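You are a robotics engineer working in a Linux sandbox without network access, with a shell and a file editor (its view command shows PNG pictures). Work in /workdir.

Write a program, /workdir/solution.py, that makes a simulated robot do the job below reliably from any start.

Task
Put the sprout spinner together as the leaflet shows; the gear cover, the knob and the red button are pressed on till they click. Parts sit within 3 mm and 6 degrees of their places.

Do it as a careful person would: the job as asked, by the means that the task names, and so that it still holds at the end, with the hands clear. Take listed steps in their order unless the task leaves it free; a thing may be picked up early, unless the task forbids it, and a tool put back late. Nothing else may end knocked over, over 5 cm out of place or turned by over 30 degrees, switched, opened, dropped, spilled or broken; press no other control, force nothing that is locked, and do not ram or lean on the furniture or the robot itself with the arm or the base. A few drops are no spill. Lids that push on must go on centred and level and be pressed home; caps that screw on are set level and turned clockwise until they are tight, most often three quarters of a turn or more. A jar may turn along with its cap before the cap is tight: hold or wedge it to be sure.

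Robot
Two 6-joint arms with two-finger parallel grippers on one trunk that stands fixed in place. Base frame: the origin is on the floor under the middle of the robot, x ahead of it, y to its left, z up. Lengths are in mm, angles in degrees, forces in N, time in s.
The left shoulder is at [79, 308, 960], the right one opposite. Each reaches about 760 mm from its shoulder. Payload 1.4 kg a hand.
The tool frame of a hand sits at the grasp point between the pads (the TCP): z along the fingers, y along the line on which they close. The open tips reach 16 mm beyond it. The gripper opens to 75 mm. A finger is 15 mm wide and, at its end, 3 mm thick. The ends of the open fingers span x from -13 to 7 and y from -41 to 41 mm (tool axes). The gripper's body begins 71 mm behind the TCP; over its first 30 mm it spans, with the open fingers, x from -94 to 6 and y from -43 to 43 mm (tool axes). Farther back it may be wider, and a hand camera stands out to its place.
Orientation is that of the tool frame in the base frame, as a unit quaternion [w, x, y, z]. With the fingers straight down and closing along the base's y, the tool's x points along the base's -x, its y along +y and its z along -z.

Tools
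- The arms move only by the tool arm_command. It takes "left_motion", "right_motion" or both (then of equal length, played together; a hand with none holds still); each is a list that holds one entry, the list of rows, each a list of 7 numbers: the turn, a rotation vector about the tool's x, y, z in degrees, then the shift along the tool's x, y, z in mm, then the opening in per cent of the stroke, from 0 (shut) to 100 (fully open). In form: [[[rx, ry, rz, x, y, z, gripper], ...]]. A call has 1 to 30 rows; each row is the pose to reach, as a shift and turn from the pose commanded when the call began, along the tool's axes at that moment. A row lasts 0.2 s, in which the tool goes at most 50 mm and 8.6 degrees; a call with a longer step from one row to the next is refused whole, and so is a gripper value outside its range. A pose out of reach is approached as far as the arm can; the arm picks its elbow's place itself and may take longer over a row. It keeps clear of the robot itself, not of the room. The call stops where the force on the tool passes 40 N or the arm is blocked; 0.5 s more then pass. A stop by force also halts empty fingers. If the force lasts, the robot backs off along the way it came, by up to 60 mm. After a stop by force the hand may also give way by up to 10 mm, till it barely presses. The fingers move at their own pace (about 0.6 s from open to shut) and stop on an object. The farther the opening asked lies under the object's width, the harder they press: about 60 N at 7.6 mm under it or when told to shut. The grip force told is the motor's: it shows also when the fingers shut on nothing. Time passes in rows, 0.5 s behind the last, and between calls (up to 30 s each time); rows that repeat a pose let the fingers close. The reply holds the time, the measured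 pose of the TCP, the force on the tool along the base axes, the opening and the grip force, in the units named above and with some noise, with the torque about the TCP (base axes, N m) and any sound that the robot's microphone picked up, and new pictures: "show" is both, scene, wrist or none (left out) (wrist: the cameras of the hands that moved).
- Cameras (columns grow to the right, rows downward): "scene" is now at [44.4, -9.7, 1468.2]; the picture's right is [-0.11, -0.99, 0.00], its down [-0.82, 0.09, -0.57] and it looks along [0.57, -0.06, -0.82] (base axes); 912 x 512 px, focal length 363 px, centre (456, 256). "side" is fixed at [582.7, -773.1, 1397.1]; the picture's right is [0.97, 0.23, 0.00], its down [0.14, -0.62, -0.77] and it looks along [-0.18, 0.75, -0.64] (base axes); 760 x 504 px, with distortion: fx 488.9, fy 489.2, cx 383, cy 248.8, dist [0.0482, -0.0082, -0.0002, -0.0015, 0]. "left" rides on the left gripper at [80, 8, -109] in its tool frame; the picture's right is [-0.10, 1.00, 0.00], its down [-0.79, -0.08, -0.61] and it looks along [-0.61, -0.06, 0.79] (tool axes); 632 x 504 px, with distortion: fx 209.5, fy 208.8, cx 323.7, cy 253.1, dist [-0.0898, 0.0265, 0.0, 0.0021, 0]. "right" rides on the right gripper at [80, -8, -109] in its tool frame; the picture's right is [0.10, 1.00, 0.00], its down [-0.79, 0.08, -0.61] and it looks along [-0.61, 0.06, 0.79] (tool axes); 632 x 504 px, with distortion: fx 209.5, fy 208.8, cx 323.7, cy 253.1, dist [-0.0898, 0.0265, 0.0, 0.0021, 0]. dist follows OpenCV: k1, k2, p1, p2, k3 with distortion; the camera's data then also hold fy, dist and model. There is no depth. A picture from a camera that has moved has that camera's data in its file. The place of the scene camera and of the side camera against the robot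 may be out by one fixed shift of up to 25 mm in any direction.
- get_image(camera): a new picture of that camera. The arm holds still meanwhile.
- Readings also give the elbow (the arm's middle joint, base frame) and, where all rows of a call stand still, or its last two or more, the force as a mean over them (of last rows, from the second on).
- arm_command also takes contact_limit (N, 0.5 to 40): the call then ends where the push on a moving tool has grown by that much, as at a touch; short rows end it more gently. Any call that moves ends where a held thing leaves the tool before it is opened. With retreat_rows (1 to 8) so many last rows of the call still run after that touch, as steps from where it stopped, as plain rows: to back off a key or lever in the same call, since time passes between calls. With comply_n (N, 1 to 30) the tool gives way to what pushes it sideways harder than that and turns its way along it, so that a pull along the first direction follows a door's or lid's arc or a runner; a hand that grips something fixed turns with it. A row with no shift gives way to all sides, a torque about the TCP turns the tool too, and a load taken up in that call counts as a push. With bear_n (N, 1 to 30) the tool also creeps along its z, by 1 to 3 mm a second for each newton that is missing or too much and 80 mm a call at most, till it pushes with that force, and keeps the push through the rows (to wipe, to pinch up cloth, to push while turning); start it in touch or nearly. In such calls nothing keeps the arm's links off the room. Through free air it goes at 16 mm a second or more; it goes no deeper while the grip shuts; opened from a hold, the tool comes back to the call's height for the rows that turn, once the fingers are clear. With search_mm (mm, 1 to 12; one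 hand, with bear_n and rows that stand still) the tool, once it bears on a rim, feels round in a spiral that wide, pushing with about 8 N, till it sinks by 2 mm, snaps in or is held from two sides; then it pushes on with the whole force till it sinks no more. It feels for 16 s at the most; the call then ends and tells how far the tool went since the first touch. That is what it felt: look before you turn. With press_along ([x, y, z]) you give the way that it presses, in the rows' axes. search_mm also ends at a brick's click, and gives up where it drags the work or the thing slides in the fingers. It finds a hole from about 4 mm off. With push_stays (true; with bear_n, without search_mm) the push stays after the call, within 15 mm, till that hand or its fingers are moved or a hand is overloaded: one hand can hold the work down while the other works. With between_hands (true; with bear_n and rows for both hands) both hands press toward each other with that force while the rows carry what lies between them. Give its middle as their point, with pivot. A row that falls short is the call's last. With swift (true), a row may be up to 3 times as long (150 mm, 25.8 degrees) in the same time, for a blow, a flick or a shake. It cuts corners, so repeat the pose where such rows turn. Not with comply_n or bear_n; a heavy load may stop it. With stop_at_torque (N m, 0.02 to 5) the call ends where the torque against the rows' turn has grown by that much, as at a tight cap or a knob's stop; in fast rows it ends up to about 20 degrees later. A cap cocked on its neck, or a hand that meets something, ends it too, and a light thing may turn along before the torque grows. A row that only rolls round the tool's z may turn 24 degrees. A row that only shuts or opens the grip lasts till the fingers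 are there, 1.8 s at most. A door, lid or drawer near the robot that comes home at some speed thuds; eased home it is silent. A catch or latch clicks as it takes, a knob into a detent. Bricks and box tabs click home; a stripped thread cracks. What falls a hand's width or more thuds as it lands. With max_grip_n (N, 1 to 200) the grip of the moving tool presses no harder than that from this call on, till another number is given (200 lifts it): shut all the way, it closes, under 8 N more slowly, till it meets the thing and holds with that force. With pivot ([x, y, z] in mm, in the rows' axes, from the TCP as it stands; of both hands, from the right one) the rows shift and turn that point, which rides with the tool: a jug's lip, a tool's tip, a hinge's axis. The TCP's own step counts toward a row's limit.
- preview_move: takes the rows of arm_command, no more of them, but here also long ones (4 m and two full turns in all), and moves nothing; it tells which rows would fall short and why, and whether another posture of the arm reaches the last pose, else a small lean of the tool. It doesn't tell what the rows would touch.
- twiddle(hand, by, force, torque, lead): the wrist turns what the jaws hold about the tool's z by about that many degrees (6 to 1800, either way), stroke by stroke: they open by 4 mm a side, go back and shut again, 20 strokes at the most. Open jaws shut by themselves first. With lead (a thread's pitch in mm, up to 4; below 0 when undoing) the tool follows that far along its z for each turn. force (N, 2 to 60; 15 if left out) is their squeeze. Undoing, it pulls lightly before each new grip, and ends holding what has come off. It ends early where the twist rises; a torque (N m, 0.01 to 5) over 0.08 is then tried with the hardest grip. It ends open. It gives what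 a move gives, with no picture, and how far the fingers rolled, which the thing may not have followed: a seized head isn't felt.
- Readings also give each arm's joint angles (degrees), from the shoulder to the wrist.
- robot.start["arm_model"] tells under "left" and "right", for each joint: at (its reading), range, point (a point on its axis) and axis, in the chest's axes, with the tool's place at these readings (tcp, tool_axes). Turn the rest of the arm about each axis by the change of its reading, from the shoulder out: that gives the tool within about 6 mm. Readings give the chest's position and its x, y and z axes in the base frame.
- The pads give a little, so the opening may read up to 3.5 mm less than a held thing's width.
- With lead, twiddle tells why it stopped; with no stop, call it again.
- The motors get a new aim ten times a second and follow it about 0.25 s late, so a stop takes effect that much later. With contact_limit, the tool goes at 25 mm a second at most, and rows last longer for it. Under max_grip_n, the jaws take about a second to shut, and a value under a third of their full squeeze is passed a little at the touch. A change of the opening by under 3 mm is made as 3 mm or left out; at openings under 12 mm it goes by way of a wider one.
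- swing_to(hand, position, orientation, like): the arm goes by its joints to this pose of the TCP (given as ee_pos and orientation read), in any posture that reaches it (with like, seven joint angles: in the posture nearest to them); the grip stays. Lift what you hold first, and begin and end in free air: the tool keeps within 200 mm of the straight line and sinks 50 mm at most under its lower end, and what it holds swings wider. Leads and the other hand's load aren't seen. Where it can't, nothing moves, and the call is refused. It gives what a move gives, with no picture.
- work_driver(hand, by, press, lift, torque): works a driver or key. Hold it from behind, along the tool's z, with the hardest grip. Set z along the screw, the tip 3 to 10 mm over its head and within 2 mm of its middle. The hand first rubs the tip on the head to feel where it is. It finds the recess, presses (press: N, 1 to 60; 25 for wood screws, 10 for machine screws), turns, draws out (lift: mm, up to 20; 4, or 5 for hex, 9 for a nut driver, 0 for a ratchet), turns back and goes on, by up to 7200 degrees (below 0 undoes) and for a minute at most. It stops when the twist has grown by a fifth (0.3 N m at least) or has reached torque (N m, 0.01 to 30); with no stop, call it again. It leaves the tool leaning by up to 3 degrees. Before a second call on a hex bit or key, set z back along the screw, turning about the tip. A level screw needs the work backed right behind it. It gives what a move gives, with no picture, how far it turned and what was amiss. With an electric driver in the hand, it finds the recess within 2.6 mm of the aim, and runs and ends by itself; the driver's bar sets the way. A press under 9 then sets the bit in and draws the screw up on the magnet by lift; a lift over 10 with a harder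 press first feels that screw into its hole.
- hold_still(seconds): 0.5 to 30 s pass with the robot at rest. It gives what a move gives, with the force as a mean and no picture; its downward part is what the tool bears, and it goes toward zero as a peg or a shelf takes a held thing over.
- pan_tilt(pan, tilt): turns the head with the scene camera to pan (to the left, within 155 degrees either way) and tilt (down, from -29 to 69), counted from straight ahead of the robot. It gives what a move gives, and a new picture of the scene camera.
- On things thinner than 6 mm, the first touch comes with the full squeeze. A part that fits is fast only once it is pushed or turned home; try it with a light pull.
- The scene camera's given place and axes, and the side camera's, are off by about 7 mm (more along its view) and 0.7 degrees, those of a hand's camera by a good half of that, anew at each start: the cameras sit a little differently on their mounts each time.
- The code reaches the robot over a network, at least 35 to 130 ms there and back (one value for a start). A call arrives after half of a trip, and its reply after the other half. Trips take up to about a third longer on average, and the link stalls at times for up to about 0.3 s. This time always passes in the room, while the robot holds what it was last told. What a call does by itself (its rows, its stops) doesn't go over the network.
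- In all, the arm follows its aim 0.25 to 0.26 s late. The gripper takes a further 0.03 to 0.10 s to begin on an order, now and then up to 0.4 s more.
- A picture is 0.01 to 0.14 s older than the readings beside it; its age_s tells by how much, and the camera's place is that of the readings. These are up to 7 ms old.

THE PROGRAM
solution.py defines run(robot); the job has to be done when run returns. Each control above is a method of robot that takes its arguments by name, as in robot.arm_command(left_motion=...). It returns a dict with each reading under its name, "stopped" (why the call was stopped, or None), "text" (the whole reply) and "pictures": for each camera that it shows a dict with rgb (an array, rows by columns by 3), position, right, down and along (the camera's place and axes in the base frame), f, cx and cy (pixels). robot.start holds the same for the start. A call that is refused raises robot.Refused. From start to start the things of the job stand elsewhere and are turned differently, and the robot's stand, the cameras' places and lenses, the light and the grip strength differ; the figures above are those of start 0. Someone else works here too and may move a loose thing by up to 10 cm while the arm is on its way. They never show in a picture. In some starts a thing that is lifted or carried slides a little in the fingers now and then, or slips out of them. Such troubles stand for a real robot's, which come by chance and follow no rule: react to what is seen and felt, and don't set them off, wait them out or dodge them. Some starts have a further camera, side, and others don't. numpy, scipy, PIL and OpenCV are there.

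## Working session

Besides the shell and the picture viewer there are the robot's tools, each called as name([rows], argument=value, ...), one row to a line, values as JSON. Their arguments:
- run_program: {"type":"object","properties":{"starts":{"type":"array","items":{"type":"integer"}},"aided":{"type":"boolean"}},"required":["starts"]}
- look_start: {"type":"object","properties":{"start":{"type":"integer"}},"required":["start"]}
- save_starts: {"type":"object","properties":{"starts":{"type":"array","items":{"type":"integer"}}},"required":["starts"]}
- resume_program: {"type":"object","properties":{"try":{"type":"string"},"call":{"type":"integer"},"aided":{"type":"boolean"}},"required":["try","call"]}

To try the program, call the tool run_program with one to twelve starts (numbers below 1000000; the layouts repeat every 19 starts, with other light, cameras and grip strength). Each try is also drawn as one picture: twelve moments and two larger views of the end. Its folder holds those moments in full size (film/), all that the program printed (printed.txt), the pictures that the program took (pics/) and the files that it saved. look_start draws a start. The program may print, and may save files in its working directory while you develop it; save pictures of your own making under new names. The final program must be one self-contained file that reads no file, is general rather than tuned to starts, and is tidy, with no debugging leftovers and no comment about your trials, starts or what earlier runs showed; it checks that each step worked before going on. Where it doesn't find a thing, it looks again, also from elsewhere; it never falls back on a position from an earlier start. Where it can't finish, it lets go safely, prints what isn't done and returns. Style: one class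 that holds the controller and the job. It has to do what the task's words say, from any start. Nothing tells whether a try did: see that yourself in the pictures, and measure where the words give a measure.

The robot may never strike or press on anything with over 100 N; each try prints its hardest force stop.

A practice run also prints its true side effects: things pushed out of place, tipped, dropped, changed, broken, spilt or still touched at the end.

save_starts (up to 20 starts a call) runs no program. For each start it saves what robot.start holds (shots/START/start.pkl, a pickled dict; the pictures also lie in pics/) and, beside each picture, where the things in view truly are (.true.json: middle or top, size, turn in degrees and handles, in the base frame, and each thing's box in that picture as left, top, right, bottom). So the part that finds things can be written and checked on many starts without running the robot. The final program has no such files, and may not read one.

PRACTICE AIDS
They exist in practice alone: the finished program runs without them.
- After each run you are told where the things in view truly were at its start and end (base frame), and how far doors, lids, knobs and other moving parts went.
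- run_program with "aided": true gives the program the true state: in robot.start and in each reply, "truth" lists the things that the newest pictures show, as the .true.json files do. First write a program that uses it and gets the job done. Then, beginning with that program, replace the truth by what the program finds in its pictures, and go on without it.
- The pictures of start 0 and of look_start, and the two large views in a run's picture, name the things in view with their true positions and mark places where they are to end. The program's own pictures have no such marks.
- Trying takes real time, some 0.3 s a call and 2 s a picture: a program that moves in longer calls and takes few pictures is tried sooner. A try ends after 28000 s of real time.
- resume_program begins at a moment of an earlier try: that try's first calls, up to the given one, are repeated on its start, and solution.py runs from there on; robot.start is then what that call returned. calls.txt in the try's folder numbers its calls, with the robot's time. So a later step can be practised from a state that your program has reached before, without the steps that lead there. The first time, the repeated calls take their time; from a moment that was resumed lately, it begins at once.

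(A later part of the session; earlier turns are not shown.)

View /workdir/v/b.png

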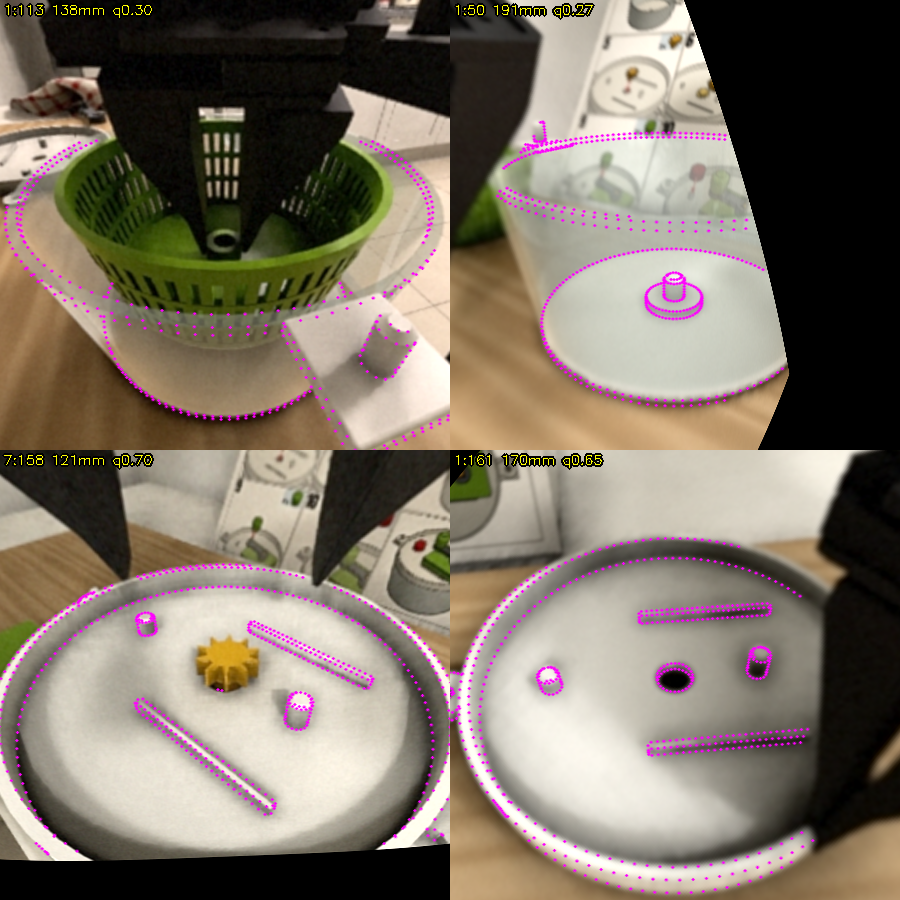

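View /workdir/v/a.png

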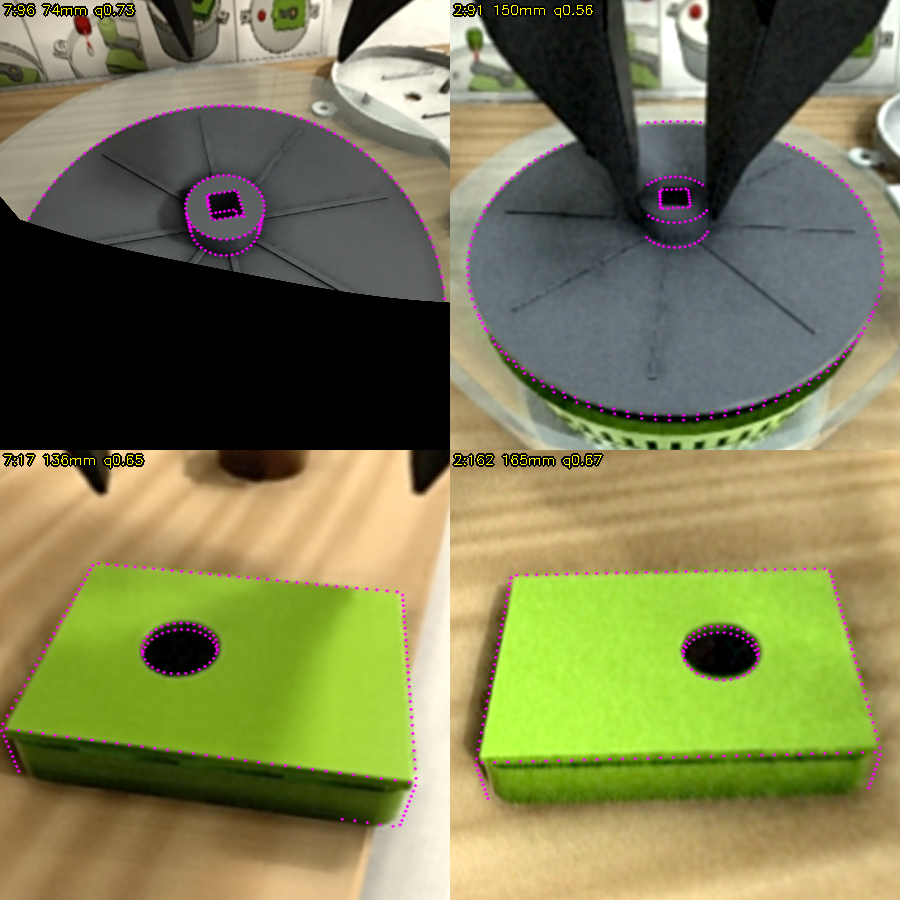

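```bash
cd /workdir && ls && wc -l src/*.py && cat src/a_geometry.py src/b_parts.py
```

```text
__pycache__
a.out
b.out
ba.py
chk.py
consts.py
core.py
crop.py
dev.py
dev0.py
dev1.py
e1.py
ed.py
kin.py
lg.sh
lib0.py
m1.py
m2.py
mfit.py
models.py
old
par.json
pics
pv.py
runs
shapes.py
shots
smoke.sh
solution.py
src
start0
t1.py
t10.py
t11.py
t12.py
t13.py
t14.py
t15.py
t16.py
t17.py
t18.py
t19.py
t2.py
t20.py
t21.py
t22.py
t23.py
t24.py
t3.py
t4.py
t5.py
t6.py
t7.py
t8.py
t9.py
v
vis.py
viz.py
  263 src/a_geometry.py
  151 src/b_parts.py
  276 src/c_vision.py
   90 src/d_arm.py
  111 src/e_belief.py
  133 src/f_motion.py
  233 src/g_seeing.py
  134 src/h_planning.py
  314 src/i_job.py
 1705 total
"""Puts the sprout spinner together in the order of its leaflet."""
from itertools import product
from types import SimpleNamespace as Record

import cv2
import numpy as np
from scipy.ndimage import grey_erosion
from scipy.optimize import minimize
from scipy.spatial import ConvexHull
from scipy.spatial.transform import Rotation
from scipy.special import expit

cv2.setNumThreads(1)

# ---------------------------------------------------------------- poses (4 x 4, mm)

UP = np.array([0.0, 0.0, 1.0])
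DEG = np.pi / 180
FAR = 28.0


def rot(vector):
    return cv2.Rodrigues(np.asarray(vector, float))[0]


def rotvec(R):
    return Rotation.from_matrix(R[:3, :3]).as_rotvec()


def rz(degrees):
    return rot([0, 0, degrees * DEG])


def pose(R=np.eye(3), p=(0, 0, 0)):
    T = np.eye(4)
    T[:3, :3], T[:3, 3] = R[:3, :3], p
    return T


def shift(x=0.0, y=0.0, z=0.0):
    return pose(p=(x, y, z))


def inv(T):
    return pose(T[:3, :3].T, -T[:3, :3].T @ T[:3, 3])


def apply(T, points):
    return np.asarray(points, float) @ T[:3, :3].T + T[:3, 3]


def nudge(T, d):
    """T shifted by d[:3] and turned about its own origin by d[3:], both in the outer axes."""
    return pose(rot(d[3:]) @ T[:3, :3], T[:3, 3] + d[:3])


def gap(A, B):
    """The nudge that takes B to A."""
    return np.r_[A[:3, 3] - B[:3, 3], rotvec(A[:3, :3] @ B[:3, :3].T)]


def carry(lever):
    """Turns the nudge of a body into that of a point at this lever."""
    return np.block([[np.eye(3), -skew(lever)], [np.zeros((3, 3)), np.eye(3)]])


def twice(T):
    return np.kron(np.eye(2), T[:3, :3])


def doubt(across, along, tilt, spin):
    """The covariance of a nudge, from its spread across and along z in mm, and off and about z in degrees."""
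    return np.diag([across, across, along, tilt * DEG, tilt * DEG, spin * DEG]) ** 2


def norm(v):
    return np.linalg.norm(v, axis=-1)


def unit(v):
    v = np.asarray(v, float)
    return v / (norm(v)[..., None] + 1e-12)


def skew(v):
    return np.array([[0, -v[2], v[1]], [v[2], 0, -v[0]], [-v[1], v[0], 0]])


def square_up(M):
    u, _, v = np.linalg.svd(M)
    return u @ v


def wrap(degrees, period=360.0):
    return (degrees + period / 2) % period - period / 2


def heading(v):
    return np.arctan2(v[1], v[0]) / DEG


def angle(a, b):
    return np.arccos(np.clip(unit(a) @ unit(b), -1, 1)) / DEG


def turn_onto(a, b):
    """The shortest rotation that takes direction a to direction b."""
    return rot(unit(np.cross(a, b) + 1e-9) * angle(a, b) * DEG)


# ---------------------------------------------------------------- solids and their edges


def lathe(profile, at=(0, 0), cut=False):
    """A counter-clockwise (radius, height) outline turned about an upright axis."""
    return Record(kind="lathe", outline=list(profile), at=np.array([*at, 0.0]), cut=cut)


def rod(r, z0, z1, at=(0, 0), bevel=0.0, cut=False):
    top = [(r, z1 - bevel), (r - bevel, z1)] if bevel else [(r, z1)]
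    return lathe([(0, z0), (r, z0), *top, (0, z1)], at, cut)


def box(x0, x1, y0, y1, z0, z1, cut=False):
    return hull(list(product((x0, x1), (y0, y1), (z0, z1))), cut)


def cube(side, z0, z1, cut=False):
    return box(-side / 2, side / 2, -side / 2, side / 2, z0, z1, cut)


def cog(teeth, root, tip, root_width, tip_width, z0, z1, roof, phase=0.0):
    """A gear wheel whose teeth end in a roof above and below."""
    tooth = [(r, side * share * width / 2, z) for r, width in ((root - 0.5, root_width), (tip, tip_width)) for side in (-1, 1)
             for share, z in ((0.25, z0), (1, z0 + roof), (1, z1 - roof), (0.25, z1))]
    return [rod(root, z0, z1)] + [hull(tooth @ rz(phase + 360 * k / teeth).T) for k in range(teeth)]


def peg(*levels):
    """A square shaft from its (side, height) levels."""
    return hull([(x * side / 2, y * side / 2, z) for side, z in levels for x in (-1, 1) for y in (-1, 1)])


def hull(points, cut=False):
    convex = ConvexHull(points)
    planes = convex.equations
    edges = [np.intersect1d(convex.simplices[a], convex.simplices[b]) for a, near in enumerate(convex.neighbors)
             for b in near if a < b and planes[a, :3] @ planes[b, :3] < 0.995]
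    return Record(kind="hull", edges=convex.points[np.array(edges)], planes=np.unique(planes.round(6), axis=0), cut=cut)


def sides(outline):
    return zip(outline, outline[1:] + outline[:1])


def in_outline(outline, x, y):
    inside = np.zeros(np.broadcast(x, y).shape, bool)
    for (a, b), (c, d) in sides(outline):
        if b != d:
            inside ^= ((b > y) != (d > y)) & (x < a + (y - b) * (c - a) / (d - b))
    return inside


def in_solids(solids, x, y, z):
    inside = np.zeros(np.broadcast(x, y, z).shape, bool)
    for s in solids:
        if s.kind == "lathe":
            here = in_outline(s.outline, np.hypot(x - s.at[0], y - s.at[1]) + 1e-6, z)
        else:
            here = np.ones_like(inside)
            for a, b, c, d in s.planes:
                here &= a * x + b * y + c * z + d <= 0
        inside = inside & ~here if s.cut else inside | here
    return inside


def edge_points(solids, step):
    """Points and tangents along all edges, wider apart on large ones, and the cones that show an outline."""
    def count(length, size):
        return max(1, int(length / (step * (1 + size / 90))))

    P, T, cones = [np.zeros((0, 3))], [np.zeros((0, 3))], []
    for s in solids:
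        if s.kind == "lathe":
            for (r, z), (r1, z1) in sides(s.outline):
                if r > 0:
                    n = count(2 * np.pi * r, 2 * r)
                    t = (np.arange(n) + 0.5) * 2 * np.pi / n
                    P.append(s.at + np.c_[r * np.cos(t), r * np.sin(t), np.full(n, z)])
                    T.append(np.c_[-np.sin(t), np.cos(t), 0 * t])
                if r + r1 > 0 and z1 > z and not s.cut:
                    cones.append((s.at, r, z, r1, z1, count(z1 - z, z1 - z)))
        else:
            for u, v in s.edges:
                n = count(norm(v - u), norm(v - u))
                P.append(u + np.outer((np.arange(n) + 0.5) / n, v - u))
                T.append(np.tile(unit(v - u), (n, 1)))
    return np.vstack(P), np.vstack(T), cones


def make_grid(solids, cell, border):
    corners = edge_points(solids, 1.0)[0]
    low = corners.min(0) - border
    steps = [np.arange(a, b + cell, cell, dtype=np.float32) for a, b in zip(low, corners.max(0) + border)]
    return Record(grid=in_solids(solids, *np.ix_(*steps)), low=low, high=np.array([s[-1] for s in steps]), cell=cell)


def make_field(solids, cell):
    """The distance from a body, for each cell near it."""
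    field = make_grid(solids, cell, FAR + cell / 2)
    squares, steps = np.where(field.grid, np.float32(0), np.float32(1e4)), np.arange(-int(FAR / cell), int(FAR / cell) + 1)
    for shape in ((-1, 1, 1), (1, -1, 1), (1, 1, -1)):
        squares = grey_erosion(squares, structure=-steps.reshape(shape) ** 2, mode="nearest")
    field.grid = np.minimum(cell * (np.sqrt(squares) - 0.5), 2 * FAR).astype(np.float16)
    return field


def make_shape(solids, colour, cell, marks=None):
    """A body as filled cells, with the sharp edges of all or the marked solids and the faces that meet at each."""
    P, T, cones = edge_points(marks or solids, 1.3)
    across = unit(np.cross(T, [0.31, 0.53, 0.79]))
    t = (np.arange(36) + 0.3) * np.pi / 18
    ring = across[:, None] * np.cos(t)[:, None] + np.cross(T, across)[:, None] * np.sin(t)[:, None]
    filled = in_solids(solids, *np.moveaxis(P[:, None] + 0.25 * ring, -1, 0))
    share = filled.mean(1)
    keep = (share > 0.05) & (share < 0.9) & (abs(share - 0.5) > 0.04)
    N = -unit((ring * filled[..., None]).sum(1))
    return Record(P=P[keep], T=T[keep], N=N[keep], bend=np.pi * (0.5 - share[keep]), cones=cones,
                  colour=np.array(colour, float), **vars(make_grid(solids, cell, 2 * cell)))


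def contours(shape, eye):
    """Sharp edges and outlines of round faces as seen from eye: points, tangents, outward normals, bends."""
    P, T, N, bend = [shape.P], [shape.T], [shape.N], [shape.bend]
    for at, r0, z0, r1, z1, n in shape.cones:
        e, slope, f = eye - at, (r1 - r0) / (z1 - z0), (np.arange(n) + 0.5) / n
        cosine = (r0 + slope * (e[2] - z0)) / max(np.hypot(*e[:2]), 1e-6)
        for side in (-1, 1):
            t = np.arctan2(e[1], e[0]) + side * np.arccos(np.clip(cosine, -1, 1))
            out = np.array([np.cos(t), np.sin(t), 0])
            P.append(at + np.outer(r0 + f * (r1 - r0), out) + np.outer(z0 + f * (z1 - z0), UP))
            T.append(np.tile(unit(out * slope + UP), (n, 1)))
            N.append(np.tile(unit(out - slope * UP) * (1 if abs(cosine) < 1 else -1), (n, 1)))
            bend.append(np.full(n, 0.3))
    return np.vstack(P), np.vstack(T), np.vstack(N), np.concatenate(bend)


def value_at(shape, X):
    i = np.clip(np.rint((X - shape.low) / shape.cell).astype(np.int32), 0, np.array(shape.grid.shape) - 1)
    return shape.grid[i[..., 0], i[..., 1], i[..., 2]]


def first_hit(shape, A, B):
    """The share of each way from A to B at which it enters the shape; inf where it doesn't."""
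    D = np.where(abs(B - A) < 1e-9, 1e-9, B - A)
    a, b = (shape.low - A) / D, (shape.high - A) / D
    t0, t1 = np.maximum(np.minimum(a, b).max(1), 0), np.minimum(np.maximum(a, b).min(1), 1)
    near, hit = t1 > t0, np.full(len(A), np.inf)
    if near.any():
        n = int(np.clip(((t1 - t0) * norm(D))[near].max() / (2.5 * shape.cell), 4, 90))
        t = t0[near, None] + (t1 - t0)[near, None] * np.linspace(0, 1, n) ** 1.3
        hit[near] = np.where(value_at(shape, A[near, None] + t[..., None] * D[near, None]), t, np.inf).min(1)
    return hit


# ---------------------------------------------------------------- the parts (origin: the middle of the foot)

WHITE, TABLE, WOOD, BLACK = (185, 185, 183), (170, 170, 165), (155, 118, 78), (30, 30, 30)
COLOURS = {"white": WHITE, "green": (85, 135, 25), "yellow": (170, 122, 15), "red": (160, 16, 14), "grey": (60, 62, 68)}
BOARD = np.array([150.0, 400.0, 16.0])
RING = lathe([(5.6, 0), (13.8, 0), (13.8, 15.6), (5.6, 15.6)], at=(-85, -130))
PAD = np.array([0.5, 0, 10])
HOLD = [("tool", float, (4, 4)), ("width", float), ("opening", float), ("cost", float)]
SMALL_PITCH, LARGE_PITCH = 360 / 10, 360 / 22


def grips(face, width, gaps, spins, across=(1, 0, 0), x=0.0, cost=0.0, spare=14.0):
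    """Tool poses that pinch a part from every side along an upright line, the tips a gap short of the face's far end."""
    y = unit(across)
    line, found = unit(UP - y * y[2]), []
    for side, pitch, short in product((-1, 1), range(0, 360, 10), gaps):
        z = rot(y * pitch * DEG) @ -line
        R, from_above = np.c_[np.cross(side * y, z), side * y, z], z @ line < 1e-6
        lowest = 6 * abs(z @ line) + 6.5 * abs(R[:, 0] @ line)
        pad = x * np.eye(3)[0] + line * (face[0] + short + lowest if from_above else face[1] - short - lowest)
        found += [(pose(rz(spin)) @ pose(R, pad - R @ PAD), width, min(width + spare, 75.0), cost + 0.25 * (short - gaps[0]))
                  for spin in spins]
    return found


def make_part(solids, tint, cell, holds, spot, keys=(), clear=(), symmetry=None):
    """spot: radius, height and length of its patch of colour; keys: (solids, turns) that tell how it is turned."""
    shape = make_shape(solids, COLOURS[tint], cell)
    cloud = edge_points([*solids, *clear], 2.5)[0]
    filled = np.argwhere(shape.grid)
    centre = (shape.low + shape.high) / 2
    return Record(shape=shape, tint=tint, holds=np.array(holds, HOLD), spot=spot, symmetry=symmetry, centre=centre, cloud=cloud,
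                  radius=norm(cloud - centre).max(), hull=cloud[ConvexHull(cloud).vertices],
                  inner=shape.low + cell * filled[np.random.RandomState(0).randint(len(filled), size=200)],
                  field=make_field([*solids, *clear], 1.5 if cell > 0.55 else 1.0),
                  keys=[(make_shape(solids, COLOURS[tint], cell, marks), spins) for marks, spins in keys])


def make_parts():
    half, whole = range(0, 180, 15), range(0, 360, 15)
    lugs = [solid for s in (-1, 1) for solid in (box(s * 74.4, s * 97, -12, 12, 72.6, 76),
                                                 rod(2.9, 76, 87, (s * 86.6, 0), bevel=1))]
    ears = [solid for s in (-1, 1) for solid in (box(s * 73, s * 86.4, -7.3, 7.3, 0, 4.5), rod(9.9, 0, 4.5, (s * 86.4, 0)),
                                                 rod(3.3, 0, 4.5, (s * 86.4, 0), cut=True))]
    posts = [rod(3.6, 4, 14, (31.8, 0)), rod(3.5, 4, 11.2, (-47.3, 0)),
             *[box(-12.2, 43.5, s * 29.2, s * 32.3, 4, 8.9) for s in (-1, 1)]]
    socket = cube(8.9, 9.2, 19, cut=True)
    small_teeth, small_shaft = cog(10, 7.8, 11.9, 3.6, 1.1, 12.7, 21, 1), peg((5.6, 0), (8, 1.3), (8, 7.4))
    large_teeth, large_shaft = cog(22, 19.5, 24, 3.2, 0.7, 0, 8, 1.2, LARGE_PITCH / 2), peg((10, 19.6), (10, 28.5), (8, 30))
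    cover_hole = rod(7.9, 13, 15, (10.3, 0), cut=True)
    return {
        "bowl": make_part(
            [rod(64, 0, 3.7), rod(13.9, 3.7, 7.2), rod(4.9, 7.2, 18.5, bevel=1.5), *lugs], "white", 0.8,
            grips((52, 76), 3, (2, 9), whole, across=(1, 0, -0.145), x=62.5, spare=20), (62, 3),
            keys=[(lugs, range(-90, 90, 4))], clear=[lathe([(61, 3), (64, 0), (75, 76), (72, 76)])], symmetry=180),
        "basket": make_part(
            [lathe([(5, 0), (48.7, 0), (61.5, 49.2), (63.2, 49.2), (63.2, 54), (59, 54), (46.7, 4.3), (9.2, 4.3),
                    (9.2, 13.7), (5, 13.7)])], "green", 0.8,
            grips((4.3, 13.7), 18.4, (2.2, 3.5), half), (62, 35, 26)),
        "plate": make_part(
            [lathe([(0, 0), (58.6, 0), (58.6, 5.4), (63, 5.4), (63, 9.2), (11, 9.2), (11, 19), (0, 19)]), socket],
            "grey", 0.6, grips((9.2, 19), 22, (2.2, 3.5), half), (60, 8),
            keys=[([socket], range(-45, 45, 5))], symmetry=90),
        "lid": make_part(
            [lathe([(7, 0), (75, 0), (75, 15), (72, 15), (72, 4), (7, 4)]), *ears, *posts], "white", 0.5,
            grips((4, 15), 3, (2.2,), whole, x=73.5, spare=16), (73, 8),
            keys=[(ears + posts, range(-180, 180, 4))], symmetry=360),
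        "small gear": make_part(
            [*small_teeth, rod(5.9, 7.4, 12.7), small_shaft], "yellow", 0.25,
            grips((12.7, 21), 22.8, (1.5,), range(18, 180, 36)), (11, 16),
            keys=[(small_teeth, range(-18, 18, 4)), ([small_shaft], SMALL_PITCH * np.arange(-2, 3))], symmetry=180),
        "large gear": make_part(
            [*large_teeth, rod(6.9, 7.6, 19.6), large_shaft, rod(4, 0, 11, cut=True)], "yellow", 0.3,
            grips((7.6, 19.6), 14, (2.2, 4), half), (22, 8),
            keys=[(large_teeth, range(-8, 8, 2)), ([large_shaft], LARGE_PITCH * np.arange(-5, 6))], symmetry=180),
        "gear cover": make_part(
            [box(-40, 40, -29, 29, 0, 15), box(-38, 38, -27, 27, 0, 13, cut=True), cover_hole], "green", 0.4,
            grips((0, 15), 58, (7,), (90,), spare=17), (30, 12, 22),
            keys=[([cover_hole], (0, 180))], symmetry=360),
        "crank": make_part(
            [rod(12, 0, 11.7), box(0, 44, -6.7, 6.7, 5.9, 11.7), rod(9.9, 5.9, 11.7, (43.9, 0)),
             rod(3.8, 11.7, 23, (43.9, 0)), cube(10.6, 0, 11.7, cut=True)], "grey", 0.3,
            grips((0, 11.7), 24, (2.2, 4), range(45, 136, 15))
            + grips((0, 11.7), 13.4, (2.2, 4), (0,), across=(0, 1, 0), x=22, cost=1), (10, 9, 44), symmetry=360),
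        "knob": make_part(
            [lathe([(4, 0), (8.5, 0), (11.5, 21), (7.7, 26), (0, 26), (0, 12), (4, 12)])], "green", 0.3,
            grips((6, 26), 23, (4, 8), half), (11, 14)),
        "button": make_part(
            [lathe([(3.7, 0), (9.8, 0), (9.8, 12.2), (8.8, 15), (0, 15), (0, 9), (3.7, 9)])], "red", 0.3,
            grips((0, 15), 19.6, (3.5, 6), half), (9, 8)),
    }


def seat(on, at, entry, click=False):
    """Where a part belongs on another, and how far above that it first meets it."""
    return Record(on=on, T=shift(*at), entry=entry, click=click)


SQUARES = {"plate": (19, 30), "small gear": (8, 60), "large gear": (28, 30)}
SEATS = {
    "basket": seat("bowl", (0, 0, 7.2), 11.3),
    "plate": seat("bowl", (0, 0, 55.8), 5.4),
    "lid": seat("bowl", (0, 0, 76), 11),
    "small gear": seat("lid", (0, 0, -8.4), 7),
    "large gear": seat("lid", (31.8, 0, 4), 10),
    "gear cover": seat("lid", (21.5, 0, 4), 17, click=True),
    "crank": seat("large gear", (0, 0, 19.6), 10.4),
    "knob": seat("crank", (43.9, 0, 11.7), 11.3, click=True),
    "button": seat("lid", (-47.3, 0, 4), 7.2, click=True),
}


# ---------------------------------------------------------------- the hand (tool frame)

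FINGER = [(16, -6, 3), (8, -11, 4), (0, -18, 5), (-14, -30, 7.6), (-37, -50, 17), (-60, -70, 28)]


def finger_shape(side):
    """A finger as it hides things, from its rows of height, front edge and thickness."""
    rows = [[(x, side * y, z + 1.5) for x in (front - 1.5, 8.5) for y in (-0.8, thick + 1.5)] for z, front, thick in FINGER]
    return Record(corners=np.vstack(rows), **vars(make_shape([hull(a + b) for a, b in zip(rows, rows[1:])], BLACK, 0.8)))


def hand_cloud(opening):
    """Points on the hand and wrist, each with the room that it needs."""
    heights, fronts, thicks = np.array(FINGER[::-1], float).T
    points = []
    for z in (16, 13.5, 11, 8, 5, 1.5, -2, -6, -10, -15, -20, -26, -32, -39, -46, -53, -60):
        front, thick, room = np.interp(z, heights, fronts), np.interp(z, heights, thicks), np.clip((4 - z) / 16, 0, 4)
        points += [(x, side * (opening / 2 + y), z, room)
                   for x in np.linspace(front, 7, 5) for y in (0.3, thick) for side in (-1, 1)]
    points += [(x, y, z, 7) for x in np.linspace(-94, 6, 7) for y in np.linspace(-43, 43, 6) for z in (-68, -100)]
    points += [(-44 + 42 * np.cos(t), 42 * np.sin(t), z, 10) for t in np.arange(10) * np.pi / 5 for z in (-130, -165, -200)]
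    points += [(x, 0, -124, 14) for x in (10, 28, 46, 64)] + [(88, y, -120, 25) for y in (-8, 8)]
    return np.array(points)


def finger_edges(opening):
    """The fingers' outline as the hand's own camera sees it against a wall, each line with the finger on its right."""
    tip, knee, root = (6.1, 2.86, 13.46), (6.3, 7.59, -13.76), (6.6, 19.2, -42)
    rear, front, far = (5, 0.3, 14), (-7.7, -0.05, 11.5), (-50.25, 2.44, -36.9)
    P, tangent = [], []
    for a, b, n in ((knee, tip, 16), (root, knee, 16), (front, far, 16), (rear, front, 3), (tip, rear, 2)):
        for side in (-1, 1):
            u, v = (np.add([a, b], (0, opening / 2, 0)) * (1, side, 1))[::-side]
            P.append(u + np.outer(np.linspace(0.12, 0.88, n), v - u))
            tangent += [unit(v - u)] * n
    return Record(P=np.vstack(P), tangent=np.array(tangent), filters=np.full((len(tangent), 3), -0.2),
                  trust=np.full(len(tangent), 2.0))
```

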